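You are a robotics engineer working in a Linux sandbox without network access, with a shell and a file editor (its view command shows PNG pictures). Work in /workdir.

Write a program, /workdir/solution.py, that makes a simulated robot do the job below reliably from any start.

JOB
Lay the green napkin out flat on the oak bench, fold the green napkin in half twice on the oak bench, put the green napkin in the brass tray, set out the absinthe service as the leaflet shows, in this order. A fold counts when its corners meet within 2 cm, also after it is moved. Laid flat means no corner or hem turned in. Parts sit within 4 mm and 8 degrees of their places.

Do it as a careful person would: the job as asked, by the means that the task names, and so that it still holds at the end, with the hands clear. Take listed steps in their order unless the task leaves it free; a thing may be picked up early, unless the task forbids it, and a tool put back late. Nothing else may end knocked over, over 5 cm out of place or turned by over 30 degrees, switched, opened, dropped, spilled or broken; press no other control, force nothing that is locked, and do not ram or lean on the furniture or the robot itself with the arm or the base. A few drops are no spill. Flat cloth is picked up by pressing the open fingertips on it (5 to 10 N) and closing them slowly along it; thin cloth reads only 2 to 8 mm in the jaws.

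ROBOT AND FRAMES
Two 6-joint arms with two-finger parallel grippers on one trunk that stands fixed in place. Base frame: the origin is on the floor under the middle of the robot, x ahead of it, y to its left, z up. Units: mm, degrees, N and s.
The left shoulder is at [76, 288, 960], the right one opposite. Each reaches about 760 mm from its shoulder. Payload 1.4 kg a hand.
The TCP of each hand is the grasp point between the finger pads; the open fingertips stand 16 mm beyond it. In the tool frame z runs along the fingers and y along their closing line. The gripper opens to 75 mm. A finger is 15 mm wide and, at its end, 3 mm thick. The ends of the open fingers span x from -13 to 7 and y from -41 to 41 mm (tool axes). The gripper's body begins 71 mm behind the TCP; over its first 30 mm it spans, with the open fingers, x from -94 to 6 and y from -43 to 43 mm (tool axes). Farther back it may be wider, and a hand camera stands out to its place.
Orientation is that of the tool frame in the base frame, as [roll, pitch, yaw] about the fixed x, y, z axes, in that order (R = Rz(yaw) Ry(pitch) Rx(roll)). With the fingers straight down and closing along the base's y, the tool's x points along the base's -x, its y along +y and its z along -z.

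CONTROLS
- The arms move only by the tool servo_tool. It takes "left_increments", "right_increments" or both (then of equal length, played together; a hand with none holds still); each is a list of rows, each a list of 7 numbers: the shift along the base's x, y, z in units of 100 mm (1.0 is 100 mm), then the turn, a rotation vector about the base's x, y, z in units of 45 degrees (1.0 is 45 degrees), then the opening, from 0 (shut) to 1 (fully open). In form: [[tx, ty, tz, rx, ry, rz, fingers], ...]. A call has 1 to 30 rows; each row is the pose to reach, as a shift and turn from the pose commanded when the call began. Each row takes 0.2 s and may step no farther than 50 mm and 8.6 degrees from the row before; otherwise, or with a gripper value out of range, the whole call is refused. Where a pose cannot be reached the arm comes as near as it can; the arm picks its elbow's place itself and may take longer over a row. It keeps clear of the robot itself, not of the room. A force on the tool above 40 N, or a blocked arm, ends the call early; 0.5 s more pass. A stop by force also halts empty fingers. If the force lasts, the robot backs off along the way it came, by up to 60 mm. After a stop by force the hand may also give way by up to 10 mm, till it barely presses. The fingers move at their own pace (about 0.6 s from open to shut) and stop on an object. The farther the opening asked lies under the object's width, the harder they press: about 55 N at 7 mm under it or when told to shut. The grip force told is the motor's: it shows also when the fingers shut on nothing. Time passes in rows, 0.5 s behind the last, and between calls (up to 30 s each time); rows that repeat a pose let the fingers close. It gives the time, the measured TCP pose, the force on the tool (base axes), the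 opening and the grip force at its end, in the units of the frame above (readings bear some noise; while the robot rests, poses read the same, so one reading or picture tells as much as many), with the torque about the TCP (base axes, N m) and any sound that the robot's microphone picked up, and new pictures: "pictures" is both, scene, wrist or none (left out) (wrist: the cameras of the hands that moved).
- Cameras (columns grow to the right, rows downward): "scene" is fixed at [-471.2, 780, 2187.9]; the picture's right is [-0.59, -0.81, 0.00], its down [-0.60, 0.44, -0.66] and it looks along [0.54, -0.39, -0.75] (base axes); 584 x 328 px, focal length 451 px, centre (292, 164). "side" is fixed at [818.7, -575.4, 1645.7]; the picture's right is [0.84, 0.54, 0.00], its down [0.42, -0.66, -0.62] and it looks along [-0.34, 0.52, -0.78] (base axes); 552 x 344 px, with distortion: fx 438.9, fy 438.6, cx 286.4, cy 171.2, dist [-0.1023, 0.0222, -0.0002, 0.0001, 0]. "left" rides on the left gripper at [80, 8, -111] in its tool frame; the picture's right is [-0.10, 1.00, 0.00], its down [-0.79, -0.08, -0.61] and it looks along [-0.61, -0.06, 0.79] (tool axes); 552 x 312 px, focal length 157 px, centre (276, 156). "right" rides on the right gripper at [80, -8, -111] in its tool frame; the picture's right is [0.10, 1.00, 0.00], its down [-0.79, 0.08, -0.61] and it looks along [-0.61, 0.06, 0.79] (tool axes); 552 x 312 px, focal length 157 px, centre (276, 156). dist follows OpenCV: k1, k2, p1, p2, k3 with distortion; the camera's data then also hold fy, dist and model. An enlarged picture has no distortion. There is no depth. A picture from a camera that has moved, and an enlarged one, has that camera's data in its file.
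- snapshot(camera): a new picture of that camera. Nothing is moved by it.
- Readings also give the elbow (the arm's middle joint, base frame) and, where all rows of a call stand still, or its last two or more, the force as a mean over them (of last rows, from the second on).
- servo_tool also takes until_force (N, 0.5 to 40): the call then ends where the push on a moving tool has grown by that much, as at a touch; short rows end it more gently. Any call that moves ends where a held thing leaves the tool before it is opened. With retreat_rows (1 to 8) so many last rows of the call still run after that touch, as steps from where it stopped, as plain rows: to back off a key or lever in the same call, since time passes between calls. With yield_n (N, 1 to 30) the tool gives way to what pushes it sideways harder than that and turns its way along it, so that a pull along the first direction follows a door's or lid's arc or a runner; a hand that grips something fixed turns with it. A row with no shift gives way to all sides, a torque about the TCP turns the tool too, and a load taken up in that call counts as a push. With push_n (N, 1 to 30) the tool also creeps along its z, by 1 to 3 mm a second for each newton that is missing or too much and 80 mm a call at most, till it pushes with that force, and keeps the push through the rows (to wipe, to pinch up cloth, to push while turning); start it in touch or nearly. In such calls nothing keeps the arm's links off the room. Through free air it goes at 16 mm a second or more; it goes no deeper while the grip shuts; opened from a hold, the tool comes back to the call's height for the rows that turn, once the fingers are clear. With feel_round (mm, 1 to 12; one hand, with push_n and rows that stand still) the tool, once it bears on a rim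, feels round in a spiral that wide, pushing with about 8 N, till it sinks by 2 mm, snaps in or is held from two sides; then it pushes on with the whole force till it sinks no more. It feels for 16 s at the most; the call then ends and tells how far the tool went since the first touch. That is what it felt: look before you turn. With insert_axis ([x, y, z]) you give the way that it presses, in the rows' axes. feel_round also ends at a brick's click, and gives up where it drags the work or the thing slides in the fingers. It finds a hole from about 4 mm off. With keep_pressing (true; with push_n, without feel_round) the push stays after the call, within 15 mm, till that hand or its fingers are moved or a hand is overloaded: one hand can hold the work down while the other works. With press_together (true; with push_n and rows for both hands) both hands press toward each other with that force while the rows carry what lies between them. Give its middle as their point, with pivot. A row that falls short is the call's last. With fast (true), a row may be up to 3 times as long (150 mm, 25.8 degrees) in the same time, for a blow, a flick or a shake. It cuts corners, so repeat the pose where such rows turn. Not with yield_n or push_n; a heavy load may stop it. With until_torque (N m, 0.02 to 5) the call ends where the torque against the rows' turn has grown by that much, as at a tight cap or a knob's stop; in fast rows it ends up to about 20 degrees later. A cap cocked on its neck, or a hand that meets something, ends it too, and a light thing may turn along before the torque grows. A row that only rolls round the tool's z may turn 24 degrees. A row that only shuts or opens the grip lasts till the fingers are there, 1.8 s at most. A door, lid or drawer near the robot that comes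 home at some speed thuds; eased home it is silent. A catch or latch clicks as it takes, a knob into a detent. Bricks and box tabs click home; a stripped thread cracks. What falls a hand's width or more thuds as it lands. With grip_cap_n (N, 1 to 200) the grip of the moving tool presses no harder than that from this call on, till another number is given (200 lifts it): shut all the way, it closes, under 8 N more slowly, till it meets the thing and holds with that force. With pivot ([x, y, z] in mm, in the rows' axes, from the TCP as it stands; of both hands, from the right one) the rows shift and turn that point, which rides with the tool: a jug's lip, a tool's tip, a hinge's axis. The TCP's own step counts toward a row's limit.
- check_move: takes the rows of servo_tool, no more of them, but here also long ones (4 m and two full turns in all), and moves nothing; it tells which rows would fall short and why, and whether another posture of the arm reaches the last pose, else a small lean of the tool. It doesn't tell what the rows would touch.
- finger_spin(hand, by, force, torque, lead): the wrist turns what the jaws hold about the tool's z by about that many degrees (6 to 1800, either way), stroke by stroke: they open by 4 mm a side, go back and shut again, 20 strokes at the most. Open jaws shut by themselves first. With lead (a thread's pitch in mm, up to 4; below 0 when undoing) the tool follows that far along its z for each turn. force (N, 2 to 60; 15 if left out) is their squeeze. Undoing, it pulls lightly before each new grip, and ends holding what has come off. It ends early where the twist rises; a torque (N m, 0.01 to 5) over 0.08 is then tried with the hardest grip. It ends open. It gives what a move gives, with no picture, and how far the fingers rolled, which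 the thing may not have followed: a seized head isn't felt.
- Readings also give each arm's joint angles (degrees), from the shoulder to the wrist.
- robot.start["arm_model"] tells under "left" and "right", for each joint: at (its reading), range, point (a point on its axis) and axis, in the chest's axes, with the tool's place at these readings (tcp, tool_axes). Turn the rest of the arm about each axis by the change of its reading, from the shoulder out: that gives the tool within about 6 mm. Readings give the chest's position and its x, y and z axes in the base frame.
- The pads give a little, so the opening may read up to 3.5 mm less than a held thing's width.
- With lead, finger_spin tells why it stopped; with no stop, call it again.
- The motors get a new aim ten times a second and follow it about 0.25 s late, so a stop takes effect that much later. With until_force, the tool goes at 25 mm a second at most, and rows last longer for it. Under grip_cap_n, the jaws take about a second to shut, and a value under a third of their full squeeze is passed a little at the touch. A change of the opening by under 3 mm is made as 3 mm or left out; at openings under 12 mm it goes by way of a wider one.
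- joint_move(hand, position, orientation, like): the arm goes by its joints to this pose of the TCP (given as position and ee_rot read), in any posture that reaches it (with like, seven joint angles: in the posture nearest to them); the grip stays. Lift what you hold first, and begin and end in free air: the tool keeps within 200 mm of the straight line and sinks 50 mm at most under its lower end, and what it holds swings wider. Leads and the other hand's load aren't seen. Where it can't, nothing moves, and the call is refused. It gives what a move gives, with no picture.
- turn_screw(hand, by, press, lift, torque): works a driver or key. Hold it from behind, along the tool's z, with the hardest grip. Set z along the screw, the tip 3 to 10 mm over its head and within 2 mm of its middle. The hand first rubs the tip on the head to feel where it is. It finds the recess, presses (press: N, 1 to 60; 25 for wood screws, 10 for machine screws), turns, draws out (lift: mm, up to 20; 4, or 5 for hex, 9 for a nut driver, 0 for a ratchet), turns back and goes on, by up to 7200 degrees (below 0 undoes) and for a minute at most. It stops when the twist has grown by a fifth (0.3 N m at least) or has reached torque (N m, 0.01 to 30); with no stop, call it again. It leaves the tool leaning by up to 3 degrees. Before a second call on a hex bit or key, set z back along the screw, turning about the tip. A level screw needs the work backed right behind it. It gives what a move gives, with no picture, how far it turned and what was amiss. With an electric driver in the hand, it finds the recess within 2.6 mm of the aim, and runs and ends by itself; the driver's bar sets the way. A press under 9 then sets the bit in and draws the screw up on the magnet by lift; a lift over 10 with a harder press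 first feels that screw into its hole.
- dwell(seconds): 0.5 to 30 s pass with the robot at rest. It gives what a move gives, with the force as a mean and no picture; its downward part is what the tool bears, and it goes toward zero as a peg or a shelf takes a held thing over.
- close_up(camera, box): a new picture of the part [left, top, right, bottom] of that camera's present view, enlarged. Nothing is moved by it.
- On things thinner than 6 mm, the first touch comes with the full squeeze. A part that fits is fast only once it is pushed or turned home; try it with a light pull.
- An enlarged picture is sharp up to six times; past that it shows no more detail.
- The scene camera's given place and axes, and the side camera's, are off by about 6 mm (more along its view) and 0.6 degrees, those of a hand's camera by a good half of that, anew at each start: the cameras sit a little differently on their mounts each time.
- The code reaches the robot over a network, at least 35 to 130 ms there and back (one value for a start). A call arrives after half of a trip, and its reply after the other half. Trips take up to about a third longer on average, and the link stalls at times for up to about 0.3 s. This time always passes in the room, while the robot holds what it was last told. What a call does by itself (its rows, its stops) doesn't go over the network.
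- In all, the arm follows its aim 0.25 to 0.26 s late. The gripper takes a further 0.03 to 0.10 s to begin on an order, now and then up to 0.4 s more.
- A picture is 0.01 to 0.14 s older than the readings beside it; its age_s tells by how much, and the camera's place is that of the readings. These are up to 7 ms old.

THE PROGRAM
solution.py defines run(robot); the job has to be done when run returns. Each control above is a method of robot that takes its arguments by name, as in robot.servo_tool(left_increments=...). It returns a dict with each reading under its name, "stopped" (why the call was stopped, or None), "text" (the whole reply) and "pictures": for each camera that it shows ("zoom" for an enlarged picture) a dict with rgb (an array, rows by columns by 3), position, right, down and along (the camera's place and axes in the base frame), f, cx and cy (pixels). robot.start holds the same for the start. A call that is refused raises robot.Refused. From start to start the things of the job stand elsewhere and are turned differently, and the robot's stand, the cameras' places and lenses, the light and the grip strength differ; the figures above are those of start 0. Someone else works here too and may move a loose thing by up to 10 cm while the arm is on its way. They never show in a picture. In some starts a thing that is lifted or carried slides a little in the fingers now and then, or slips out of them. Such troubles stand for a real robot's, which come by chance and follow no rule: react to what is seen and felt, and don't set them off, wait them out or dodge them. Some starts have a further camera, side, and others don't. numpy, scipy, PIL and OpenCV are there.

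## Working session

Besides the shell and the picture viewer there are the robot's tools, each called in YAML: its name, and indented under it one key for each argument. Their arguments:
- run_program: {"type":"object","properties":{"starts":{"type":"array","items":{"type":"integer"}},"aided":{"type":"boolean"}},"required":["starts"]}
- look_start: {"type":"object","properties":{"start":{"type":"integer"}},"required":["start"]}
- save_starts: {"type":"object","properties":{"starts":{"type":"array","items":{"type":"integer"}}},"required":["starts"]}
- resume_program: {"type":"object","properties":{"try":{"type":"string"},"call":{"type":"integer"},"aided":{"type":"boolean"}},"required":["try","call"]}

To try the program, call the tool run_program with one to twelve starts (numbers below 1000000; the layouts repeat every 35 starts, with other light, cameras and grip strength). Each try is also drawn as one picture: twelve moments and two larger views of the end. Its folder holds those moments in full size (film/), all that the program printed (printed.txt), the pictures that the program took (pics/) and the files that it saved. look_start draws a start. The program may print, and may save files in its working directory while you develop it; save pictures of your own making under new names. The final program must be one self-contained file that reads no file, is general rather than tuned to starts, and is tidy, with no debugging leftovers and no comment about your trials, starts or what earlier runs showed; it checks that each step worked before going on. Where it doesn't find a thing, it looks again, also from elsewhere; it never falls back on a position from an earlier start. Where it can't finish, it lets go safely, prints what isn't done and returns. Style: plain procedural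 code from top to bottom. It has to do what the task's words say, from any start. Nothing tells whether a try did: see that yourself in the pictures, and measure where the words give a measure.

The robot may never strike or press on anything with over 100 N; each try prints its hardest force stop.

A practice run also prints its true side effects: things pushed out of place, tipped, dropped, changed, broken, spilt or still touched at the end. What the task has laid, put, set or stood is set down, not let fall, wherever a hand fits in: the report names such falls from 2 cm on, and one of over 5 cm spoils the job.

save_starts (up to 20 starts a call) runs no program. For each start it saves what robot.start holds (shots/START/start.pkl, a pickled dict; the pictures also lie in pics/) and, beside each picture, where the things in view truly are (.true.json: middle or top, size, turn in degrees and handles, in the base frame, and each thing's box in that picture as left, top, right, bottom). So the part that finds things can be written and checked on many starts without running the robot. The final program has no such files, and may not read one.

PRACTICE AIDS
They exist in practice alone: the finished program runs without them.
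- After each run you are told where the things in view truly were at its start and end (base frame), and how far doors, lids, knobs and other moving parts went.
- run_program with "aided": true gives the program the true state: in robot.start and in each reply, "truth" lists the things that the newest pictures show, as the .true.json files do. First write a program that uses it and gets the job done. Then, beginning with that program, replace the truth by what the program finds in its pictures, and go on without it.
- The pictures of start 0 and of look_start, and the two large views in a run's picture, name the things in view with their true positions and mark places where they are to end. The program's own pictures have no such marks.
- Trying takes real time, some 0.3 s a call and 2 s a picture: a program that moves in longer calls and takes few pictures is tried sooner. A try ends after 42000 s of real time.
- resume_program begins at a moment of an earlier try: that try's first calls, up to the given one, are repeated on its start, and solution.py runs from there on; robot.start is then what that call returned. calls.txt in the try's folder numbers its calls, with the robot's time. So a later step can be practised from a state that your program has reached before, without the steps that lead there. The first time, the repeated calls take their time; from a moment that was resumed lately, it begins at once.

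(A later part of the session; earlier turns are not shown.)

```bash
cd /workdir/dev; cat src/30_cloth*
```

```text
# ---------------------------------------------------------------- handling cloth

def stances(plans):
    """Tool axes for each hand, with level fingertips, and their cost.

    A plan is the place on the bench, the headings allowed for the closing line, the best one first,
    and a place that the hand is to get to later with the turn about the upright that it will have made there.
    """
    options = {hand: ([arm["aim"][1]], np.zeros(1), balls(hand, *arm["aim"])[None]) for hand, arm in ARM.items()}
    for hand, (place, lines, later, spin) in plans.items():
        choices = [(touching(place, axes, 0), axes, abs(lean) / 2 + abs(wrap(line - lines[0], 180)))
                   for line in lines for quarter in (90, -90) for lean in range(-36, 37, 6)
                   for axes in [pointing(line + quarter, lean)]]
        costs = np.array([cost + strain(hand, *pose, alone=True) + max(0, abs(yaw_of(hand, pose) + spin - heading(later - SHOULDER[hand])) - 105)
                          for *pose, cost in choices])
        best = np.argsort(costs)[:40]
        options[hand] = [choices[k][1] for k in best], costs[best], np.array([balls(hand, *choices[k][:2]) for k in best])
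    (one, one_cost, a), (other, other_cost, b) = options.values()
    costs = one_cost[:, None] + other_cost + 3 * np.maximum(0, 32 - room_between(a[:, None], b))
    i, j = np.unravel_index(costs.argmin(), costs.shape)
    return dict(zip(options, (one[i], other[j]))), costs[i, j]


def touching(place, axes, opening):
    """The tool's place at which its fingertips, their middle over `place`, meet the bench."""
    tips = np.array([[x, y, 16] for x in (-9, 5) for y in (-opening / 2, opening / 2)]) @ axes.T
    return at_height(place - tips[tips[:, 2] < tips[:, 2].min() + 4].mean(0) * [1, 1, 0], BENCH - tips[:, 2].min())


def set_down(poses, force, margin=6):
    """Lowers the fingertips from over these poses onto the bench, anew where they land aside, and presses them on it."""
    aims, astray = {hand: place for hand, (place, _) in poses.items()}, list(poses)
    for _ in range(3):
        glide({hand: (aims[hand] + 15 * Z, poses[hand][1]) for hand in astray}, free=False)
        raise_by(astray, -12, 5, free=False)
        misses = {hand: (tool(hand)[0] - poses[hand][0]) * [1, 1, 0] for hand in astray}
        astray = [hand for hand, miss in misses.items() if abs(miss @ poses[hand][1][:, 1]) > margin]
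        if not astray:
            break
        for hand in astray:
            aims[hand] = aims[hand] - 0.7 * misses[hand]
    raise_by(poses, -3, push=-force * Z, free=False)


def work_fingers(ways, opening):
    """Slowly opens or shuts the pressed fingers, while each hand goes its way along the bench. The last 13 mm go in one step."""
    goals = {hand: (ARM[hand]["aim"][0] + way, ARM[hand]["aim"][1]) for hand, way in ways.items()}
    for _ in range(3):
        count = 1 + int(max(abs(ARM[hand]["opening"] - opening) for hand in ways) / 5)
        paths = {hand: [joints(hand, *pose) for pose in line(ARM[hand]["aim"], goals[hand], 35, count)] for hand in ways}
        grips = {hand: np.linspace(ARM[hand]["grip"], opening, count + 1)[1:] for hand in ways}
        reply = send({hand: orders_for(hand, path) for hand, path in paths.items()},
                     {hand: np.where(grip < 13, 13 * (opening > 0), grip) for hand, grip in grips.items()})
        if not reply["stopped"]:
            break
    for hand in ways:
        ARM[hand]["aim"] = goals[hand]


def ease_off(hands, height):
    raise_by(hands, 2, push=0 * Z, free=False)
    raise_by(hands, height - 2, free=False)


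def grip_ruck(hands):
    """Lifts the fingertips off the bench and grips the cloth between them, gently at first, then hard, and notes how thick it is."""
    ease_off(hands, 4)
    for cap in (6, 20, 200):
        for hand in hands:
            ARM[hand]["thickness"] = ARM[hand]["opening"]
        set_fingers(list(hands), 0, grip_cap_n=cap)
    for hand in [hand for hand in hands if ARM[hand]["opening"] > 5 and JOB["reply"][hand + "_gripper_force"] < 35]:
        log('   snap', hand, ARM[hand]['opening'])  #dev
        set_fingers(hand, ARM[hand]["opening"] + 5)
        set_fingers(hand, 0)
    raise_by(hands, 8, free=False)


def pinch(grips, width=50, force=3.5):
    """Pinches up the cloth with one hand or both: the inner finger pins it and the outer one sweeps it up.

    A grip is the place between the open fingertips and the tool's axes.
    """
    poses = {hand: (touching(place, axes, width), axes) for hand, (place, axes) in grips.items()}
    travel({hand: raised(hand, pose, BENCH + 100) for hand, pose in poses.items()}, grip=width)
    for extra in (0, 3):
        set_down(poses, force + extra)
        work_fingers({hand: ARM[hand]["inner"] * axes[:, 1] * (width - 15) / 2 for hand, (_, axes) in poses.items()}, 15)
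        jaws(poses, 'ruck')  #dev
        grip_ruck(poses)
        poses = {hand: pose for hand, pose in poses.items() if not holds(hand)}
        if not poses:
            break
        set_fingers(list(poses), width)
    raise_by(grips, 20, free=False)
    return not poses


def fingertips(hand):
    place, axes = tool(hand)
    return place + axes @ [-2, 0, 16]


def span():
    return length(tool("left")[0] - tool("right")[0])


def holds(hand):
    return 0.5 < ARM[hand]["opening"] < 20 and JOB["reply"][hand + "_gripper_force"] > 6


def course(start, stops):
    """The hands' poses on the way through stops, each giving every hand a place and the axes wished for, and the highest cost on it."""
    wished, poses, worst = start, [start], 0
    for stop in stops:
        count = max(1 + int(max(length(stop[hand][0] - wished[hand][0]) / 80, length(turn_of(stop[hand][1] @ wished[hand][1].T)) / 30)) for hand in stop)
        for wishes in zip(*(line(wished[hand], stop[hand], 0, count) for hand in stop)):
            found, cost = easiest(dict(zip(stop, wishes)), poses[-1])
            poses, worst = poses + [found], max(worst, cost)
        wished = stop
    return poses, worst


def carry(stops, step=30):
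    """Takes the hands together through stops, each giving every hand a place and the axes wished for."""
    poses, cost = course({hand: ARM[hand]["aim"] for hand in stops[0]}, stops)
    log('   carry cost', round(cost, 1)) if cost > 10 else None  #dev
    paths = {hand: [] for hand in stops[0]}
    for start, end in zip(poses, poses[1:]):
        count = max(len(line(start[hand], end[hand], step)) for hand in paths)
        for hand in paths:
            paths[hand] += line(start[hand], end[hand], step, count)
    return follow(paths, free=False)


def note_hold(hand, axes, inward):
    """Keeps in mind which finger is on the side of the cloth's body, which lies towards this heading, and how far askew it stands."""
    ARM[hand]["inner"] = np.sign(axes[:, 1] @ along(inward))
    ARM[hand]["askew"] = wrap(heading(axes[:, 1]) - inward, 180)


def facing(hand, way):
    """Upright axes at which the body of the held cloth lies towards this heading, as far as the wrist turns."""
    return pointing(np.clip(yaw_of(hand) + wrap(way + ARM[hand]["askew"] - 90 * ARM[hand]["inner"] - yaw_of(hand)), -120, 120))


def pair(x, z, apart, way=90):
    """A stop for both hands side by side over the lane, the cloth's body turned so far from straight ahead towards the other hand."""
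    return {hand: (np.array([x, JOB["lane"] + side * apart / 2, z]), facing(hand, -side * way)) for hand, side in SIDE.items()}


def stretch(x, z, apart, most=500):
    """Draws the hands apart till the cloth is taut between them. Returns its length there."""
    for apart in np.arange(apart + 25, most + 25, 25):
        carry([pair(x, z, apart, 70)])
        if apart - span() > 10:
            break
    return span()


def inside(corner, least):
    """The first spot on a corner's bisector, at least so far from its tip, at which there is room for a finger."""
    spots, posts = corner["tip"] + np.outer(least + np.arange(0, 90, 5), along(corner["inward"])), np.array(JOB["posts"])
    free = (spots[:, 0] > max(JOB["front"] + 12, 222)) & ((cdist(spots[:, :2], posts[:, :2]) - posts[:, 2]).min(1) > 20)
    return spots[free.argmax()]


def corner_grips(corners, way, width=50):
    """Grips a little inside these corners, so that their tips are not creased, and their cost. `way` is as for `pair`, where the cloth will be laid."""
    lines = {hand: corner["inward"] + corner["askew"] for hand, corner in corners.items()}
    spots = {hand: inside(corner, width - 25) + width / 2 * along(lines[hand]) for hand, corner in corners.items()}
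    axes, cost = stances({hand: (spots[hand], lines[hand] + np.array([0, -10, 10]), np.array([400, JOB["lane"] + 150 * SIDE[hand], 0]),
                                 wrap(-way * SIDE[hand] - corner["inward"])) for hand, corner in corners.items()})
    return {hand: (spots[hand], axes[hand]) for hand in corners}, cost


def take_corners(corners, way=45, width=50):
    """Pinches the cloth at flat corners. Tells whether all are held."""
    grips, cost = corner_grips(corners, way, width)
    log('   take', round(cost), *[desc(h, at_height(p, 751), a) for h, (p, a) in grips.items()])  #dev
    for hand, corner in corners.items():
        note_hold(hand, grips[hand][1], corner["inward"])
    return cost < 150 and pinch(grips, width)


def open_on_bench(ways, width):
    """From just over the bench: strokes the pinched ridges out flat with the opening fingers, while each hand goes its way."""
    set_fingers(list(ways), 13)
    raise_by(ways, -7, 4, push=-2.5 * Z, free=False)
    work_fingers(ways, width)
    ease_off(ways, 90)


def let_go(places, width=70):
    """Sets the held cloth down at these places and lets go of it."""
    inward = {hand: heading(ARM[hand]["inner"] * ARM[hand]["aim"][1][:, 1]) for hand in places}
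    poses = {}
    for hand, place in places.items():
        options = [pointing(inward[hand] - 90 * ARM[hand]["inner"] + spin, lean) for spin in (0, -15, 15, -30, 30) for lean in range(-36, 37, 6)]
        end = at_height(place, BENCH + 16) - width / 2 * along(inward[hand])
        axes = min(options, key=lambda axes: strain(hand, end, axes) + length(turn_of(axes @ ARM[hand]["aim"][1].T)) / 2)
        poses[hand] = touching(place, axes, 0), axes
    glide({hand: (place + 22 * Z, axes) for hand, (place, axes) in poses.items()}, 20, free=False)
    raise_by(places, -15, 5, free=False)
    open_on_bench({hand: -ARM[hand]["inner"] * axes[:, 1] * width / 2 for hand, (_, axes) in poses.items()}, width)


def survey(middle, half):
    """Pictures that show each quarter of this square, or each half of a small one, from two sides."""
    views = []
    for hand, side in SIDE.items():
        stand_back(other_hand(hand))
        for ahead in (-1, 1) if half > 170 else (0,):
            views += inspect(hand, square_round(middle + np.array([ahead, side, 0]) * half / 2 * abs(ahead), half * (1 - 0.35 * abs(ahead))), 2, 25, 350)
    return views


# ---------------------------------------------------------------- spreading the napkin

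DIAGONALS = (2, 0), (3, 1)


def find_napkin(middle, half):
    """The outline of the napkin in this square or beyond it. What has not been seen of it from two sides is looked at anew."""
    views = survey(middle, half)
    shape = outline(views)
    if shape is None:
        views = survey(np.array([430, JOB["lane"], BENCH]), 280)
        shape = outline(views)
    for _ in range(3):
        unseen = shape[0][shape[1] == UNSEEN] if shape else []
        if len(unseen) < 12:
            break
        spot = unseen[(cdist(unseen, unseen) < 100).sum(1).argmax()]
        hand = "left" if spot[1] > JOB["lane"] - 60 else "right"
        log('   unseen', len(unseen), spot.round())  #dev
        stand_back(other_hand(hand))
        views += inspect(hand, square_round(spot, 130), 2, 25, 330)
        shape = outline(views)
    if shape is None:
        raise Unfinished("the napkin is not to be seen")
    return shape


def napkin_end(shape, corner):
    """The end of the nearly open napkin at a corner of its bounds. An end too blunt for a tip is a crease, with so much cloth missing beyond it."""
    points = shape[0]
    nearest, inward = length(points - corner).argmin(), heading(points.mean(0) - corner)
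    deep, aside = along(np.array([inward, inward + 90])) @ points[length(points - points[nearest]) < 110].T
    hems = [fit_line(points[(nearest + way * np.arange(70, 170)) % len(points)]) for way in (1, -1)]
    tip = min(crossing(*hems), corner, key=lambda tip: length(points - tip).min())
    missing = length(points - tip).min()
    if np.ptp(aside[deep < deep.min() + 12]) < 43 or missing < 8.5:
        return dict(corner_at(shape, points[nearest]), missing=0)
    crease = points[length(points - tip) < missing + 3].mean(0)
    inward += np.clip(wrap(heading(crease - tip) - inward), -25, 25) * (missing > 25)
    return dict(tip=crease - 5 * along(inward), inward=inward, fault=BLUNT, sharp=False, askew=0, missing=missing)


def napkin_ends(shape):
    """The four corners of the nearly open napkin: near right, far right, far left, near left."""
    corners = bounding_corners(shape)
    return [napkin_end(shape, corner) for corner in np.roll(corners, -np.argmin(corners @ [1, 1, 0]), 0)]


def dents(shape, tips):
    """For each hem between these corners: a spot just inside the deepest dent of its outline, the heading inward, and the dent's depth."""
    found = []
    for start, end in zip(tips, np.roll(tips, -1, 0)):
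        inward = np.cross(Z, unit(end - start))
        hem = shape[0][length(shape[0] - (start + end) / 2) < NAPKIN / 3]
        depths = np.r_[(hem - start) @ inward, 0]
        found.append(dict(tip=np.r_[hem, [(start + end) / 2]][depths.argmax()] + 15 * inward, inward=heading(inward), fault=depths.max(), missing=0))
    return found


def lies_flat(shape):
    """Tells whether this outline is that of the whole napkin, with no corner or hem turned in."""
    tips = four_corners(shape)
    short, sides = cdist(tips, shape[0]).min(1), length(tips - np.roll(tips, 1, 0))
    log('   flat?', round(area(shape[0]) / NAPKIN ** 2, 3), tips[:, :2].round().tolist(), short.round(), sides.round(), [round(c['fault']) for c in dents(shape, tips)])  #dev
    return (area(shape[0]) > 0.94 * NAPKIN ** 2 and short.max() < 11 and abs(sides - NAPKIN).max() < 14
            and max(dent["fault"] for dent in dents(shape, tips)) < 11 and not any(end["missing"] for end in napkin_ends(shape)))


def put_down():
    """Lays what the hands hold of the napkin down along the lane and lets go of it."""
    hands = [hand for hand in SIDE if holds(hand) and ARM[hand]["aim"][0][2] > 830]
    for hand in SIDE.keys() - hands:
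        set_fingers(hand, 60)
        raise_by([hand], max(1, 880 - ARM[hand]["aim"][0][2]))
        stand_back(hand)
    if hands:
        stops = [pair(x, z, min(span(), 300) if len(hands) == 2 else 100) for x, z in ((330, 1000), (540, 790))]
< truncated lines 297-341 >
...kness"] < 5:
        return 1
    say('doubled', hand, end=' ')  #dev
    let_go({hand: ARM[hand]["aim"][0]})
    return 2


def beside(corner, side):
    """A place near a corner, to be pinched like one, that lies off the napkin's diagonal and so far in that only the top layer comes up."""
    return dict(corner, tip=corner["tip"] + 58 * along(corner["inward"] + 45 * side) + 30 * along(corner["inward"]), askew=0)


def take_trailing(hand, corner):
    """Pinches one layer of the napkin at a corner, which is looked at anew if the hand comes up empty. Returns the number of layers and the corner."""
    layers = take_layer(hand, corner) if corner else 0
    if corner and not layers:
        tip = corner["tip"]
        corner = trailing_corner(hand, tip, 110, corner["inward"] + 180, lambda point: length(point - tip) < 110)
        layers = take_layer(hand, corner) if corner else 0
    return layers, corner


def take_heap(shape, side):
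    """Takes the crumpled napkin into the left hand by its end towards the heading `side`, by its upper folds alone if that can be."""
    middle = shape[0].mean(0)
    end = shape[0][np.argmax((shape[0] - middle) @ along(side))]
    inward = heading(middle - end)
    place = end + 30 * along(inward)
    axes = stances({"left": (place, inward + np.array([0, 20, -20]), place, 0)})[0]["left"]
    note_hold("left", axes, inward)
    travel({"left": (touching(place, axes, 50) + 110 * Z, axes)}, grip=50)
    for farther, height in ((0, 15), (12, 12), (4, 7)):
        move("left", *(touching(place + farther * along(inward), axes, 50) + up * Z for up in (55, height)), step=20, grip=50, free=False)
        set_fingers("left", 0, rows=2)
        log('   bite', ARM['left']['opening'], holds('left'))  #dev
        raise_by(["left"], 40)
        if holds("left"):
            return True
    return pinch({"left": (place + 15 * along(inward), axes)}, 60, 4)


def trail_out(foot, path):
    """Takes the left hand over the napkin's foot and on to the left, by a path of ways and heights. Returns the corner that trails, or None."""
    axes = facing("left", -90)
    stand_back("right")
    carry([{"left": (at_height(foot + way * Y, z), turn(-25 * X * (z < 950)) @ axes)} for way, z in path], 25)
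    spy('dragged', (400, JOB['lane'] + 50, 780), 290); mark('dragged')  #dev
    if not holds("left"):
        return None
    return trailing_corner("right", foot + 70 * Y, 140, -90, lambda tip: tip[1] < min(fingertips("left")[1] - 190, 150))


def take_first_corner(shape, side, first):
    """Draws the napkin out with the left hand, till it ends in a corner that the right hand can take. Tells whether it did.

    The left hand takes it beside the corner `first` or another flat one, or else by its end towards the heading `side`.
    A tight heap is first drawn out low, so that its undermost corner stays flat.
    """
    heap = area(shape[0]) < 0.21 * NAPKIN ** 2
    corners = [first] if first else [corner for corner in flat_corners(shape)[:3] if corner["fault"] < 5 and not heap]
    places = [place for way in (1, -1) for corner in corners for place in [beside(corner, way)] if corner_grips({"left": place}, 90)[1] < 60]
    stand_back("right")
    if not (any(take_layer("left", place, 90) == 1 for place in places[:2]) or take_heap(shape, side)):
        return False
    low = shape[0][shape[0][:, 1].argmin()] - 30 * X, ((150, 1000), (340, 890))
    high = np.array([380, min(JOB["lane"] - 140, 0), 0]), ((190, 1000), (140, 1220), (0, 1220), (15, 1165), (145, 1100), (350, 880))
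    for trail in [low] * heap + [high, high]:
        corner = trail_out(*trail)
        if not holds("left"):
            return False
        if corner and (corner["fault"] < 7 or corner["sharp"]) and take_trailing("right", corner)[0] == 1:
            return True
    return take_trailing("right", corner)[0] == 1


def take_second_corner():
    """Stretches the napkin between the hands and lays it down, so that it ends in a corner next to the right hand's. Tells whether the left hand got that."""
    carry([pair(380, 1080, 280)])
    apart = stretch(380, 1080, 280) - 15
    nap(f'taut {apart:.0f}')  #dev
    if not all(map(holds, SIDE)):
        return False
    near = max(JOB["front"] + 80, 255)
    carry([pair(near + way, z, apart) for way, z in ((0, 1080), (10, 1035), (140, 970), (295, 790))], 25)
    set_fingers("left", 60)
    raise_by(["left"], 90)
    spy('triangle', (420, JOB['lane'], 760), 290); mark('triangle')  #dev
    layers, corner = take_trailing("left", trailing_corner("left", (near + 70, JOB["lane"] - 50), 150, 180,
                                                           lambda tip: tip[0] < near + 200 and 170 < length(tip - fingertips("right")) < 350))
    if layers > 1:
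        take_corners({"left": dict(corner, tip=corner["tip"] + 50 * along(corner["inward"]))})
    return all(map(holds, SIDE))


def flat_pairs(shape):
    """Neighbouring corners for the two hands, each pair with the side to which the cloth lies from them and with its fault."""
    corners, pairs = [corner for corner in flat_corners(shape) if corner["fault"] < 6.5], []
    if area(shape[0]) > 0.78 * NAPKIN ** 2:
        corners += [end for end in napkin_ends(shape) if end["sharp"] or length(bounding_corners(shape) - end["tip"]).min() < 50]
    for left, right in ((left, right) for left in corners for right in corners):
        hem = left["tip"] - right["tip"]
        back = np.sign(along(left["inward"])[0])
        if (280 < length(hem) < NAPKIN + 15 and abs(heading(hem) - 90) < 40 and abs(wrap(left["inward"] - heading(hem) + 180 - 45 * back)) < 30
                and abs(wrap(right["inward"] - heading(hem) + 45 * back)) < 30):
            cost = corner_grips({"left": left, "right": right}, 90 - 45 * back)[1]
            pairs += [({"left": left, "right": right}, back, max(left["fault"], right["fault"]) + cost / 25)] if cost < 150 else []
    return pairs


def dragging(hand, spots):
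    """The easiest tool axes for the shut fingertips on and over these spots of the bench, and their cost."""
    out = heading(spots[0] - SHOULDER[hand])
    options = [(pointing(out + spin, lean, out + aside), lean / 2 + abs(spin) / 20)
               for spin in range(-105, 106, 35) for lean in (0, 12, 22, 32, 40, 46) for aside in (0, -35, 35)[:1 + lean]]
    costs = [cost + max(strain(hand, touching(spot, axes, 0) + up * Z, axes, alone=True) for spot in spots for up in (0, 50)) for axes, cost in options]
    return options[np.argmin(costs)][0], min(costs)


def press_on(spots, ways, backs):
    """Comes down from behind these spots of the napkin and presses the shut fingers on them, ready to go their ways. Tells whether the arms can."""
    found = {hand: dragging(hand, [spots[hand], spots[hand] + backs[hand], spots[hand] + ways[hand]]) for hand in SIDE}
    axes = {hand: axes for hand, (axes, _) in found.items()}
    log('   stroke', *[f"{found[h][1]:.0f} {ways[h][:2].round()} " + desc(h, at_height(spots[h], 751), axes[h]) for h in axes])  #dev
    places = {hand: touching(spots[hand], axes[hand], 0) for hand in SIDE}
    if max(cost for _, cost in found.values()) > 90 or clearance({hand: (places[hand] + backs[hand], axes[hand]) for hand in SIDE}) < 0:
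        return False
    travel({hand: (places[hand] + backs[hand] + 60 * Z, axes[hand]) for hand in SIDE}, grip=0)
    glide({hand: (places[hand] + backs[hand] + 12 * Z, axes[hand]) for hand in SIDE}, free=False)
    glide({hand: (places[hand] + 5 * Z, axes[hand]) for hand in SIDE}, 10, free=False)
    raise_by(SIDE, -5, push=-3 * Z, free=False)
    return True


def likely_tip(corner):
    """Where a corner's tip would lie if the cloth were flat, as a guess between its being turned under and its being pleated."""
    return corner["tip"] - corner["missing"] / 2 * along(corner["inward"])


def stroke(corners, goals):
    """Draws two opposite corners or hems of the napkin to their goals, and no farther apart: a hard pull would raise a ridge.

    Tells whether the arms could get at them.
    """
    ways = {hand: (goals[hand] - likely_tip(corners[hand])) * [1, 1, 0] for hand in SIDE}
    backs = {hand: 25 * along(corner["inward"]) for hand, corner in corners.items()}
    if not any(press_on({hand: inside(corner, depth) for hand, corner in corners.items()}, ways, backs) for depth in (20, 45, 70)):
        return False
    way = unit(goals["left"] - goals["right"])
    wanted = length(tool("left")[0] + ways["left"] - tool("right")[0] - ways["right"])
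    shift(ways, 7, free=False)
    lack = np.inf
    while 2 < wanted - span() < 0.45 * lack:
        lack = min(wanted - span(), 25)
        shift({hand: side * lack / 2 * way for hand, side in SIDE.items()}, 4, free=False)
        log('   pulled', round(lack), round(wanted - span()))  #dev
    ease_off(SIDE, 50)
    return True


def square_for(tips, middle):
    """Where the napkin's four corners are to be: as near to these tips as can be with its middle about there."""
    bearings = np.array([-135, -45, 45, 135])
    spin = np.clip(np.mean(wrap(heading((tips - tips.mean(0)).T) - bearings)), -3, 3)
    return np.clip(tips.mean(0), middle - (0, 8, 0), middle + (18, 12, 0)) + NAPKIN / 2 ** 0.5 * along(bearings + spin)


def smooth_out(shape, middle):
    """Draws the ridges out of the open napkin and the napkin to about this middle, by its diagonals and its hems. Returns its outline.

    A diagonal is drawn only once if one of its corners is turned in; such a corner looks blunt, or the pull on it narrows the napkin.
    """
    done, spoilt = [], set()
    for count, least in enumerate((0.66, 0.72, 0.76, 0.84, 0.92, 0.96, 0.96)):
        ends = napkin_ends(shape)
        tips = np.array([likely_tip(end) for end in ends])
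        goals = square_for(tips, middle)
        lacks = {pair: NAPKIN * 2 ** 0.5 - length(tips[pair[0]] - tips[pair[1]]) for pair in DIAGONALS}
        log('   lacks', np.round(list(lacks.values())), [int(e['sharp']) for e in ends], [int(e['missing']) for e in ends], length(goals - tips).round())  #dev
        if area(shape[0]) < least * NAPKIN ** 2 or lies_flat(shape) and max(lacks.values()) < 4 + count and length(goals - tips).max() < 20:
            break
        spoilt |= {pair for pair in done[-1:] if done.count(pair) > 1 and lacks.get(pair, 0) > 12 and sum(lacks.values()) > 50}
        whole = [pair for pair in DIAGONALS if pair not in spoilt and all(ends[k]["sharp"] for k in pair)]
        wanting = [pair for pair in DIAGONALS if len(whole) == 2 or lacks[pair] > 12 and pair not in (done[-1:] if pair in whole else done)]
        wanting.sort(key=lambda pair: (pair not in whole, 4 * done[-2:].count(pair) ** 2 - lacks[pair] - length(goals - tips)[list(pair)].max() / 4))
        options = [(pair, {hand: ends[k] for hand, k in zip(SIDE, pair)}, dict(zip(SIDE, goals[list(pair)]))) for pair in wanting]
        hems = dict(zip(SIDE, dents(shape, tips)[2::-2]))
        if len(whole) == 2 and len(done) % 3 == 2 and max(hem["fault"] for hem in hems.values()) >= BLUNT:
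            options.insert(0, (None, hems, {hand: hem["tip"] - hem["fault"] * along(hem["inward"]) for hand, hem in hems.items()}))
        for pair, corners, places in options:
            if stroke(corners, places):
                break
        else:
            break
        corners_(spy('stroked', (420, JOB['lane'], 760), 290)); say(JOB['robot'].truth['green napkin']['lies_open'], end=' ')  #dev
        shape, done = find_napkin(middle, 210), done + [pair]
    return shape


def untuck(hand, corner):
    """Pinches the top layer inside the crease of a corner that is turned under and carries it inward, till the fold behind it pushes the corner open.

    Returns the corner as it is then to be stroked, with the fingers on its crease, and how much farther its tip lies.
    """
    inward, tail = along(corner["inward"]), corner["missing"] + 21
    stand_back(other_hand(hand))
    if not take_corners({hand: dict(corner, tip=corner["tip"] - 5 * inward)}, -SIDE[hand] * corner["inward"]):
        return corner, 0
    low = ARM[hand]["aim"][0] - 32 * Z
    path = (0, max(0.85 * tail, 32)), (0.4 * tail, 0.55 * tail), (tail, 0.4 * tail), (2 * tail + 10, 8), (1.8 * tail, 6)
    move(hand, *(low + way * inward + height * Z for way, height in path), step=10, free=False)
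    set_fingers(hand, 20)
    raise_by([hand], 50, free=False)
    spy('opened', at_height(fingertips(hand), 740), 120); say('untuck', hand[0], int(corner['missing']), end=' ')  #dev
    return dict(corner, tip=at_height(fingertips(hand), BENCH) - 39 * inward, missing=0), tail - 39


def open_corners(shape, middle):
    """Smooths the nearly open napkin out and opens those of its corners that are turned under. Returns its outline."""
    opened = []
    while True:
        shape = smooth_out(shape, middle)
        ends = napkin_ends(shape)
        tucked = [k for k, end in enumerate(ends) if 0 < end["missing"] < 90 and opened.count(k) < 2]
        if not tucked or len(opened) > 3 or area(shape[0]) < 0.8 * NAPKIN ** 2:
            return shape
        k = min(tucked, key=opened.count)
        pair, goals = DIAGONALS[k % 2], square_for(np.array([likely_tip(end) for end in ends]), middle)
        JOB['shape'] = shape; mark('tucked')  #dev
        ends[k], beyond = untuck("left" if k > 1 else "right", ends[k])
        goals[k] += beyond * along(ends[k]["inward"])
        stroke({hand: ends[j] for hand, j in zip(SIDE, pair)}, dict(zip(SIDE, goals[list(pair)])))
        corners_(spy('untucked', (420, JOB['lane'], 760), 290))  #dev
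        shape, opened = find_napkin(middle, 210), opened + [k]


def spread_napkin(shape, first=None):
    """Lays the napkin of this outline out flat in the lane, by the corner `first` if one is given. Returns its outline then."""
    middle, used = np.array([max(JOB["front"] + 215, 430), JOB["lane"], BENCH]), []
    for side in (60, 90, 40, 110, 60, 90, 40, 110, None):
        shape = open_corners(shape, middle)
        if lies_flat(shape):
            return shape
        if time.time() - T0 > JOB['limit']: side = None  #dev
        if side is None:
            raise Unfinished("the napkin does not lie flat")
        corners, back, _ = min(flat_pairs(shape), key=lambda option: option[2] + 3 * used.count(option[1]), default=(None, 1, 0))
        if area(shape[0]) < 0.56 * NAPKIN ** 2 and (first or len(used) > 1):
            corners, back = None, 1
        used = used + [back] if corners else [1]
        log('== pass', side, 'pair' if corners else 'heap', back, _)  #dev
        if take_corners(corners, 90 - 45 * back) if corners else take_first_corner(shape, side, first) and take_second_corner():
            lay_out(back)
        else:
            put_down()
        t = spy('free', (420, JOB['lane'], 760), 290); corners_(t); mark('free'); say('pair' if corners else 'heap', back, JOB['robot'].truth['green napkin']['lies_open'], end=' ')  #dev
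        shape, first = find_napkin(middle, 220), None
```

View /workdir/runs/113_start1000/film.png

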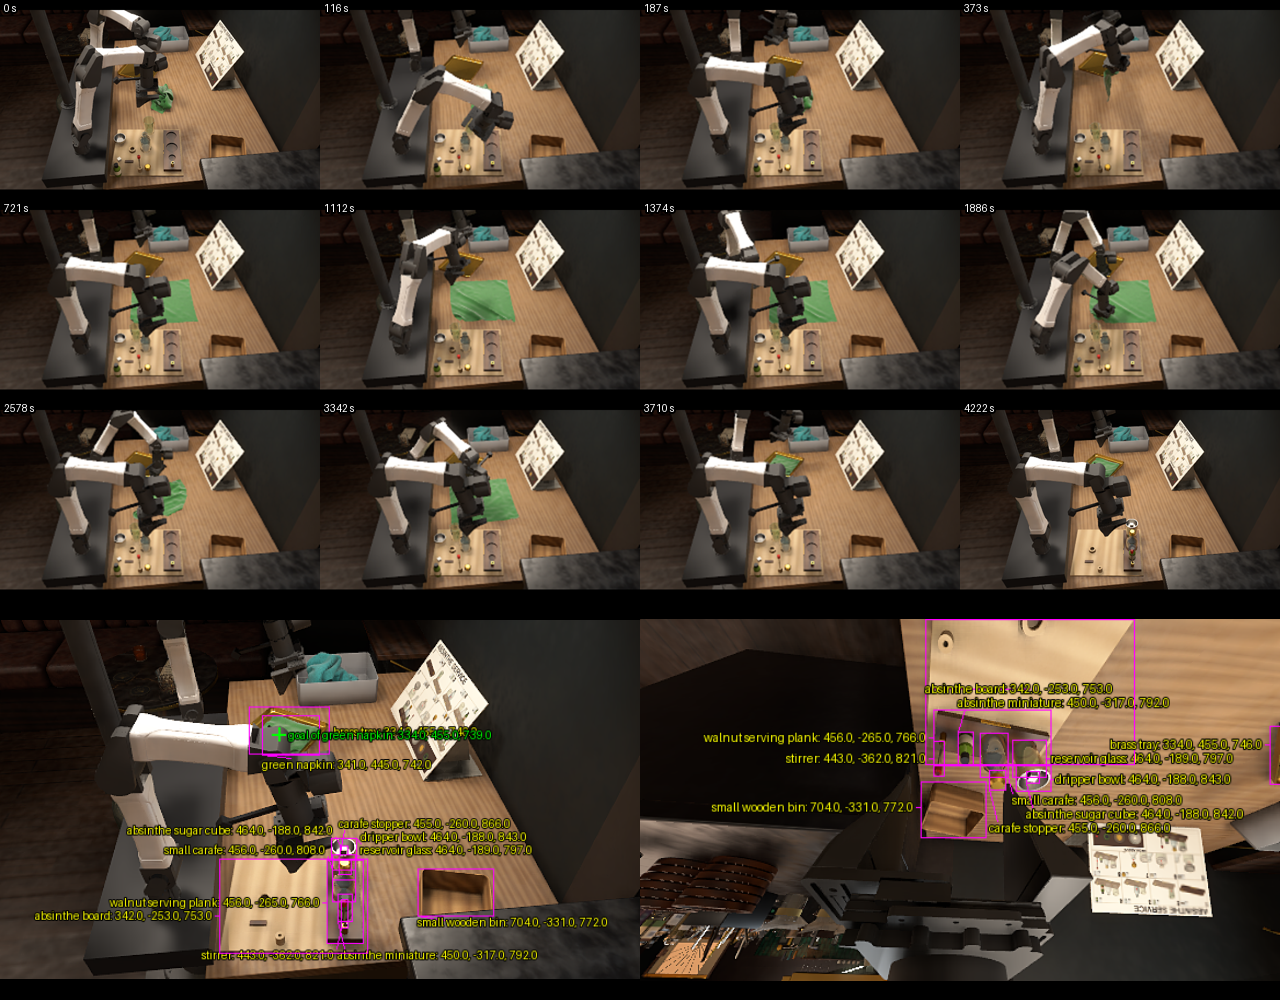

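View /workdir/runs/113_start1019/film.png

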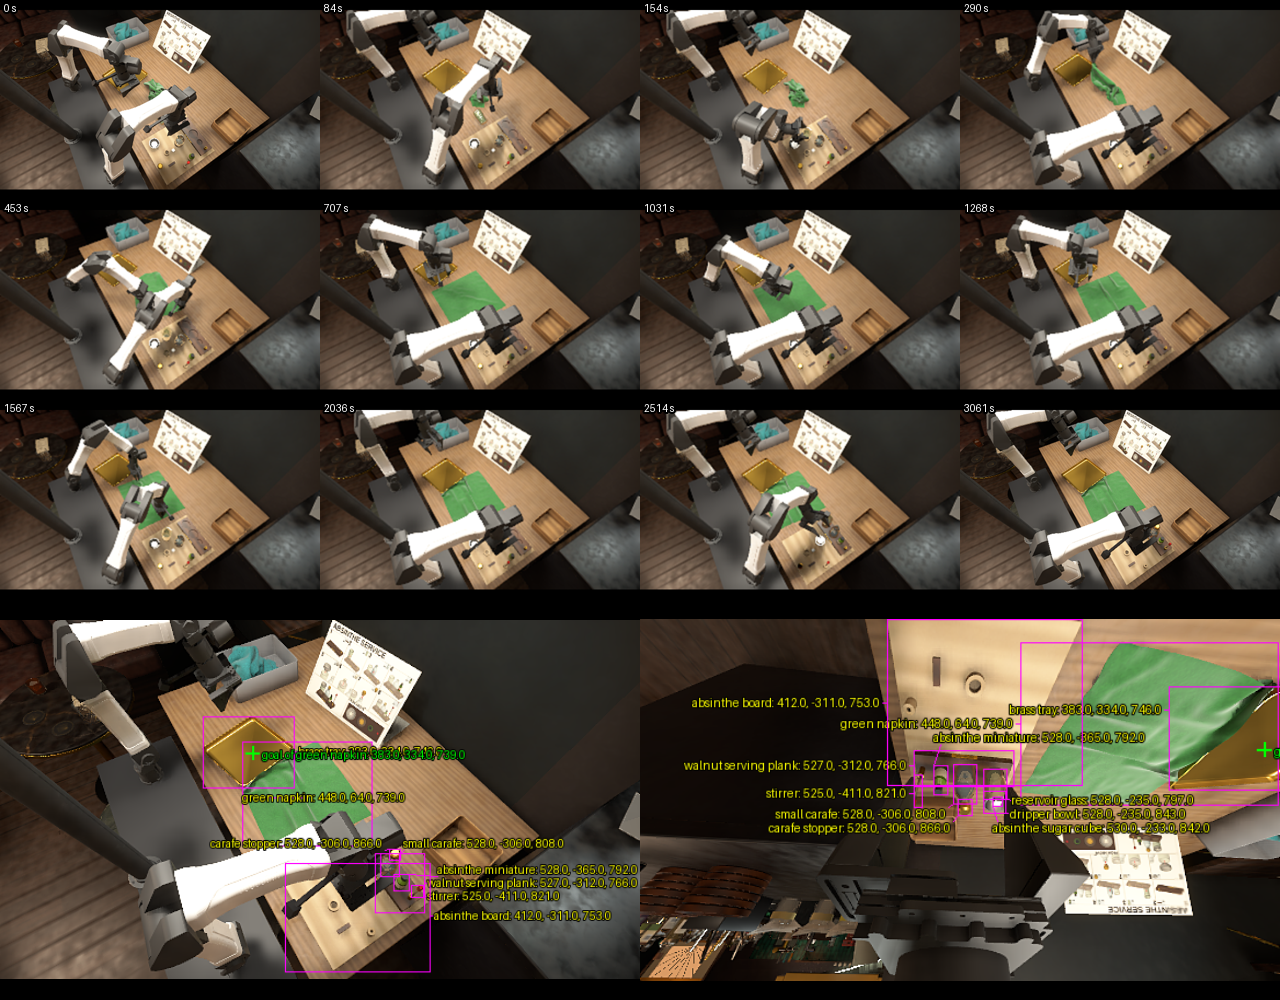

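```bash
cd /workdir/dev; sed -n 295,345p src/30_cloth*; cat jj.py; cat kk.py; cat devlog.py | head -150
```

```text
    if hands:
        stops = [pair(x, z, min(span(), 300) if len(hands) == 2 else 100) for x, z in ((330, 1000), (540, 790))]
        carry([{hand: stop[hand] for hand in hands} for stop in stops])
        set_fingers(hands, 60)
        raise_by(hands, 70)


def lay_out(back):
    """Stretches the napkin between two neighbouring corners and lays it out, trailing to the far side (`back` 1) or the near one (-1).

    Its hem meets the bench at a shallow slope, so that it is swept out and not tucked under; so do the held corners, the other way.
    """
    carry([pair(400, 1000, 240, 70), pair(400, 1130, 240, 70)])
    apart = stretch(400, 1130, 230) - 6
    spy(f'taut {apart:.0f}', (400, JOB['lane'], 900), 330)  #dev
    if not all(map(holds, SIDE)):
        return put_down()
    start = np.clip(JOB["front"] + 455, 640, 655) if back > 0 else max(JOB["front"] + 20, 215)
    carry([pair(start - back * way, z, apart - narrow, 90 - back * spin) for way, z, narrow, spin in
           ((0, 1110, 0, 20), (15, 1075, 0, 20), (115, 1032, 0, 25), (310, 815, 0, 45), (262, 768, 50, 45), (320, 765, 0, 45))], 20)
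    spy('swept', (420, JOB['lane'], 760), 290)  #dev
    let_go({hand: ARM[hand]["aim"][0] for hand in SIDE})


def trailing_corner(hand, middle, half, way, fits):
    """The corner of the napkin that this hand sees round there and whose tip fits, else its end that way; None if there is neither."""
    views, corner = [], None
    for count in (3, 2):
        views += inspect(hand, square_round(middle, half), count)
        shape = outline(views)
        ends = [point for point in shape[0] if fits(point)] if shape else []
        if not ends:
            half += 70
            continue
        log('   corners', [(c['tip'][:2].round().tolist(), round(c['inward']), round(float(c['fault']), 1)) for c in flat_corners(shape)[:4]])  #dev
        corner = next((corner for corner in flat_corners(shape) if corner["fault"] < 7 and fits(corner["tip"])), corner_at(shape, farthest(np.array(ends), way)))
        if corner["fault"] < 6:
            break
        middle, half = corner["tip"] + 30 * along(corner["inward"]), 90
    return corner


def take_layer(hand, corner, way=45):
    """Pinches the napkin at a corner. Returns how many layers the hand got; of more than one it lets go again."""
    if not take_corners({hand: corner}, way):
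        return 0
    if ARM[hand]["opening"] < 2.35 and not 2.45 < ARM[hand]["thickness"] < 5:
        return 1
    say('doubled', hand, end=' ')  #dev
    let_go({hand: ARM[hand]["aim"][0]})
    return 2
import os,sys,glob,cv2,numpy as np
cols,w=int(sys.argv[1]),int(sys.argv[2]); ims=[]
for a in sys.argv[3:]:
    r,rg=a.split('@'); lo,hi=map(int,rg.split(':'))
    for f in sorted(glob.glob(f"/workdir/runs/{r}/[{os.environ.get(chr(75),chr(106)+chr(115)+chr(111))}]0*.*g"),key=lambda f:f.split('/')[-1][1:5]):
        if lo<=int(f.split('/')[-1][1:5])<=hi:
            im=cv2.imread(f); h=int(w*.6); s=min(w/im.shape[1],h/im.shape[0]); im=cv2.resize(im,None,fx=s,fy=s,interpolation=cv2.INTER_AREA); o=np.zeros((h,w,3),np.uint8); o[:im.shape[0],:im.shape[1]]=im[:h,:w]
            cv2.putText(o,r[-3:],(w-35,h-6),0,.45,(0,255,255),1); ims.append(o)
while len(ims)%cols: ims.append(ims[0]*0)
cv2.imwrite('/workdir/view/z.png',np.vstack([np.hstack(ims[i:i+cols]) for i in range(0,len(ims),cols)])); print(len(ims))
import sys
from common import *
cols=int(sys.argv[1]); w=int(sys.argv[2]); fs=[]
for a in sys.argv[3:]:
    run,_,sl=a.partition('@'); d=glob.glob(f'/workdir/runs/{run}*')[0]
    for s in sl.split(','):
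        if s[0] in 'sv': fs+=[f'{d}/{s[0]}{int(s[1:]):04d}.png']
        elif ':' in s: fs+=eval("sorted(glob.glob(d+'/k*.jpg'))["+s+"]")
        else: fs+=[f'{d}/k{int(s):03d}.jpg']
ims=[cv2.imread(f)[...,::-1] for f in fs]
h=int(w*.57)
def fit(i):
    k=min(w/i.shape[1],h/i.shape[0]); j=cv2.resize(i,None,fx=k,fy=k,interpolation=cv2.INTER_AREA)[:h,:w]; o=np.zeros((h,w,3),np.uint8); o[:j.shape[0],:j.shape[1]]=j; return o
os.system('rm -f /workdir/view/z.png')
save('z',tile([fit(i) for i in ims],cols))
import pickle, time, traceback
say = print
def log(*a):
    with open('dev.txt', 'a') as f: say(*a, file=f)
print = log
class Logged:
    """dev only: records every call"""
    def __init__(self, robot):
        self._r = robot; self.start = robot.start; self.Refused = robot.Refused; self.log = [('start', {}, {k: v for k, v in robot.start.items() if k != 'pictures'}, {c: {a: b for a, b in p.items() if a != 'rgb'} for c, p in robot.start['pictures'].items()})]
        self.truth = {t['name']: t for t in robot.start.get('truth', [])}
        self.n = 0
    def __getattr__(self, name):
        def call(**kw):
            t = time.time(); r = getattr(self._r, name)(**kw); r['real'] = (t - T0, time.time() - t)
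            self.n += 1
            self.truth.update({t['name']: t for t in r.get('truth', [])})
            if name != 'check_move' and (r.get('stopped') or 'out of reach' in r.get('text', '')):
                print('!! call', self.n, r.get('stopped'), [x for x in r['text'].split('\n') if 'out of reach' in x])
            self.log.append((name, kw, {k: v for k, v in r.items() if k != 'pictures'}, {c: {a: b for a, b in p.items() if a != 'rgb'} for c, p in r.get('pictures', {}).items()}))
            self.log[-1][2]['orders'] = {h: (a['order'], a['push'], a['aim']) for h, a in ARM.items()}
            return r
        return call
VIEWS = []
_view_of = view_of
def view_of(hand, picture):
    v = _view_of(hand, picture); v['n'] = JOB['robot'].n; v['way'] = ARM[hand]['way']
    VIEWS.append({**{k: x for k, x in v.items() if k != 'rgb'}, 'raw': {a: b for a, b in picture.items() if a != 'rgb'}})
    return v
STATES = {}; T0 = time.time()
def mark(tag):
    import copy
    STATES[JOB['robot'].n] = (tag, copy.deepcopy(ARM), copy.deepcopy({k: v for k, v in JOB.items() if k not in ('robot', 'reply')}))
    print(f"== mark {tag} call {JOB['robot'].n} t={JOB['reply'].get('t')} real {time.time() - T0:.0f}")
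def restore(robot, run, n):
    import glob
    d = pickle.load(open(glob.glob(f'/workdir/runs/{run}')[0] + '/log.pkl', 'rb'))
    tag, arm, job = d['states'][n]
    ARM.update(arm); JOB.update(job); JOB['robot'] = robot; JOB['reply'] = d['reply'][n] if n in d.get('reply', {}) else robot.start; robot.n = n
    JOB.setdefault('bench', {h: np.array([4.9, -0.27, -0.33]) for h in SIDE})
    for a in ARM.values(): a.setdefault('lens', (156.8, np.array([552, 312])))
def dump():
    pickle.dump(dict(log=JOB['robot'].log, views=VIEWS, arm=ARM, states=STATES), open('log.pkl', 'wb'))
def show(hand, tag=''):
    p, R = tool(hand); a = ARM[hand]; r = JOB['reply']
    print(f"{tag} #{JOB['robot'].n} t={r['t']} {hand} p={p.round(1)} miss={(p - a['aim'][0]).round(1)} r={length(turn_of(R @ a['aim'][1].T)):.1f} F={r[hand + '_force']} open={r[hand + '_opening']} gf={r[hand + '_gripper_force']}")
def nap(tag='', cam='side'):
    cam = cam if cam in JOB['robot'].start.get('pictures', {cam: 0}) or JOB.get('side') else 'scene'
    JOB['robot'].snapshot(camera=cam); t = JOB['robot'].truth['green napkin']
    print(tag, f"#{JOB['robot'].n}", np.array(t['own_corners']).astype(int).tolist(), t['lies_open'], t['top_z'])
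    return np.array(t['own_corners'])
np.set_printoptions(precision=2, suppress=True, linewidth=160)
def run(robot):
    robot = Logged(robot); JOB['robot'] = robot
    try:
        main(robot)
    except Exception:
        log(traceback.format_exc()); say(traceback.format_exc()[-300:])
    finally:
        dump()
def desc(h, p, R): return f"{h} lean {np.degrees(np.arccos(min(1, -R[2,2]))):.0f} body->{heading(-R[:,2]):.0f} cam->{heading(R[:,0]):.0f} q={joints(h,p,R).round()}"
POSTS0 = [(250, -170, 32, 834), (414, -181, 30, 856), (400, -279, 18, 824)] + [(519 + (y + 259) * -.01, y + 9, 45, 790) for y in (-185, -235, -285, -335)]

_outline = outline
def outline(views, *a, **k):
    sh = _outline(views, *a, **k); low, high, cell = (170, JOB.get('lane', 125) - 300), (720, JOB.get('lane', 125) + 280), 1.5
    g = level_grid(low, high, cell, BENCH + 1)
    im = sum(np.clip(sample(v['rgb'], project(v, g)) * 1.2, 0, 255) * seen(v, g)[..., None] for v in views) / np.maximum(sum(seen(v, g) * 1. for v in views), 1)[..., None]
    im = im.astype(np.uint8)[::-1, ::-1].copy(); px = lambda p: (int((high[1] - p[1]) / cell), int((high[0] - p[0]) / cell)); tag = f"#{JOB['robot'].n}"
    if sh is not None:
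        for p, gp in zip(*sh): cv2.circle(im, px(p), 0, (0, 0, 255) if gp < 3 else (0, 255, 255) if gp < 6 else (255, 255, 0) if gp < 12 else (255, 0, 0), -1)
        for c in flat_corners(sh):
            cv2.line(im, px(c['tip']), px(c['tip'] + 30 * along(c['inward'])), (255, 255, 255), 1); cv2.putText(im, f"{c['fault']:.1f}", px(c['tip']), 0, .45, (255, 255, 255), 1)
        tag += f' area {area(sh[0]) / 370 ** 2:.2f}'
    t = JOB['robot'].truth.get('green napkin')
    if t:
        for k, c in enumerate(t['own_corners']): cv2.circle(im, px(mine(c) if JOB.get('mine') else c), 3, (255, 0, 255), 1); cv2.putText(im, f"{k}:{c[2] - 736:.0f}", np.add(px(c), (5, 14)), 0, .4, (255, 0, 255), 1)
    cv2.putText(im, tag, (3, 14), 0, .45, (255, 255, 0), 1); cv2.imwrite(f"o{JOB['robot'].n:04d}.png", im[..., ::-1])
    return sh
def variant():
    """dev only: pops the next variant from a queue file"""
    import fcntl
    with open('/workdir/dev/queue.txt', 'r+') as f:
        fcntl.flock(f, fcntl.LOCK_EX); lines = f.read().strip().split('\n'); f.seek(0); f.truncate(); f.write('\n'.join(lines[1:]))
    print('VARIANT', lines[0], time.strftime('%H:%M:%S')); return eval('dict(' + lines[0] + ')')
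def spread(t): return f"{cdist(t, t).max():.0f}/{cdist(t[:, :2], t[:, :2]).max():.0f}"
def truth_posts():
    T = JOB['robot'].truth; posts = []
    for name, t in T.items():
        if 'foot_top_z' not in t or name in ('absinthe board',): continue
        c, (a, b), top = np.array(t['centre']), t['size'][:2], t['foot_top_z'][1]
        if t.get('tilt', 0) > 45 and name != 'carafe stopper': posts.append((c[0], c[1], max(t['size']) / 2 + 8, top))
        elif max(a, b) < 70: posts.append((c[0], c[1], max(a, b) / 2 + 5, top))
        elif name == 'walnut serving plank': posts += [(*(c + k * along(t['yaw']))[:2], 45, 790) for k in (-75, -25, 25, 75)]
        elif name != 'brass tray': posts += [(*(c + i * a / 2 * along(t['yaw']) + j * b / 2 * along(t['yaw'] + 90))[:2], 15, top) for i in np.linspace(-1, 1, 7) for j in np.linspace(-1, 1, 7) if max(abs(i), abs(j)) == 1]
    return posts
def hems(tag):
    t = nap(tag); log('   hems', length(t - fingertips('left')).round(), spread(t)); return t
FIXED = {'side': ([818.7, -575.4, 1645.7], [[0.84, 0.54, 0], [0.42, -0.66, -0.62], [-0.34, 0.52, -0.78]], 432, (286, 171)), 'scene': ([-471.2, 780, 2187.9], [[-0.59, -0.81, 0], [-0.60, 0.44, -0.66], [0.54, -0.39, -0.75]], 451, (292, 164))}
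def spy(tag, centre=(400, 125, 760), half=250):
    """dev only: enlarged picture of a fixed camera, saved as s####.png"""
    cam = 'side' if JOB.get('side') else 'scene'; c = JOB.get('fixed', {}).get(cam)
    p, R, f, m = (c['position'], [c['right'], c['down'], c['along']], c['f'], (c['cx'], c['cy'])) if c else FIXED[cam]
    l = np.array(R) @ (np.array(centre, float) - p); u = np.array(m) + f * l[:2] / l[2]; h = f * half / l[2] * np.array([1, .62])
    im = JOB['robot'].close_up(camera=cam, box=[*(np.clip(u, h + 1, [551, 327] - h) - h).tolist(), *(np.clip(u, h + 1, [551, 327] - h) + h).tolist()])['pictures']['zoom']['rgb']
    im = np.clip(255 * (im / 255.) ** 0.6, 0, 255).astype(np.uint8); cv2.putText(im, f"{JOB['robot'].n} {tag}", (3, 22), 0, .8, (255, 255, 0), 2); cv2.imwrite(f"s{JOB['robot'].n:04d}.png", im[..., ::-1])
    t = JOB['robot'].truth.get('green napkin')
    if t: log(tag, f"#{JOB['robot'].n}", np.array(t['own_corners']).astype(int).tolist(), t['lies_open'], t['top_z']); return np.array(t['own_corners'])
_restore = restore
def restore(robot, run, n):
    _restore(robot, run, n)
    if 'fixed' not in JOB: JOB['fixed'] = pickle.load(open(f'/workdir/runs/{run}/log.pkl', 'rb'))['log'][0][3]
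_view_of2 = view_of
def view_of(hand, picture):
    v = _view_of2(hand, picture)
    if JOB.get('keep'): cv2.imwrite(f'v{len(VIEWS) - 1:04d}.png', v['rgb'][..., ::-1])
    return v
def layers():
    JOB['keep'] = True; k = len(VIEWS); c = np.array([485, JOB['lane'] - 165, BENCH])
    inspect('left', square_round(c, 55), 1, 15, 260)
    for v in VIEWS[k:]: v['part'] = 'layers'; v['corners'] = JOB['robot'].truth['green napkin']['own_corners']
    JOB['keep'] = False
NAMES = {'board': 'absinthe board', 'plank': 'walnut serving plank', 'glass': 'reservoir glass', 'carafe': 'small carafe', 'miniature': 'absinthe miniature', 'bowl': 'dripper bowl', 'cube': 'absinthe sugar cube', 'stopper': 'carafe stopper', 'stirrer': 'stirrer'}
def off(n, p):
    t = JOB['robot'].truth.get(NAMES.get(n))
    if not t: return f"@{p[0].round().astype(int)} t{tilt_of(p):.0f}"
    return f"{(p[0] + p[1][:, 2] * (22.5 if n == 'plank' else extent(n)[1] / 2) - t['centre']).round(1)} t{tilt_of(p):.0f}/{t['tilt']}"
SK = [0]
def sketch(views, poses):
    for v in views:
        im = (255 * (v['rgb'] / 255.) ** .7).astype(np.uint8)
        for (n, pose), col in zip(poses.items(), ((0, 0, 255), (255, 0, 255))):
            p = pose[0] + contour(PARTS[n], (v['place'] - pose[0]) @ pose[1])[0] @ pose[1].T
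            for q in project(v, p[seen(v, p)]): cv2.circle(im, tuple(np.clip(q * 16, -9999, 99999).round().astype(int)), 12, col, -1, cv2.LINE_AA, 4)
        cv2.putText(im, f"{SK[0]} #{v.get('n')}", (3, 18), 0, .6, (255, 255, 0), 2); cv2.imwrite(f"k{SK[0]:03d}.jpg", im[..., ::-1]); SK[0] += 1
        for w in VIEWS:
            if w['n'] == v.get('n'): w['poses'] = poses; w['other'] = v['other']; w['truth'] = {k: JOB['robot'].truth.get(m) for k, m in NAMES.items()}
def true_miss(name):
    T = JOB['robot'].truth
    if NAMES[name] not in T: return ''
    t = T[NAMES[name]]; b = SEATS[name][0]; u = T[NAMES['plank' if b == 'socket' else b]]
    seat = at_height(u['centre'], u['foot_top_z'][0]) + turn(u['yaw'] * Z) @ (np.array(SEATS[name][1]) + np.array([98, 0, 16]) * (b == 'socket'))
    return f"{(at_height(t['centre'], t['foot_top_z'][0]) - seat).round().astype(int)}t{t['tilt']}" + (f"y{wrap(t['yaw'] - T[NAMES['plank']]['yaw'], 90):.0f}" if name == 'cube' else '')
def peek(name, tag, snap=True):
    if snap and JOB['robot'].truth: spy_(f'{name} {tag}', seat_of(name)[0] + 25 * Z, 90)
    log('   TRUE', name, tag, true_miss(name))
def spy_(tag, c, half):
    t = JOB['robot'].truth; global log; keep, log = log, lambda *a: None; spy(tag, c, half); log = keep
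def mine(p):
    p = np.array(p, float); return p + np.radians(1.5) * np.cross(Z, p - [150, -70, 0])
def corners_(c):
```

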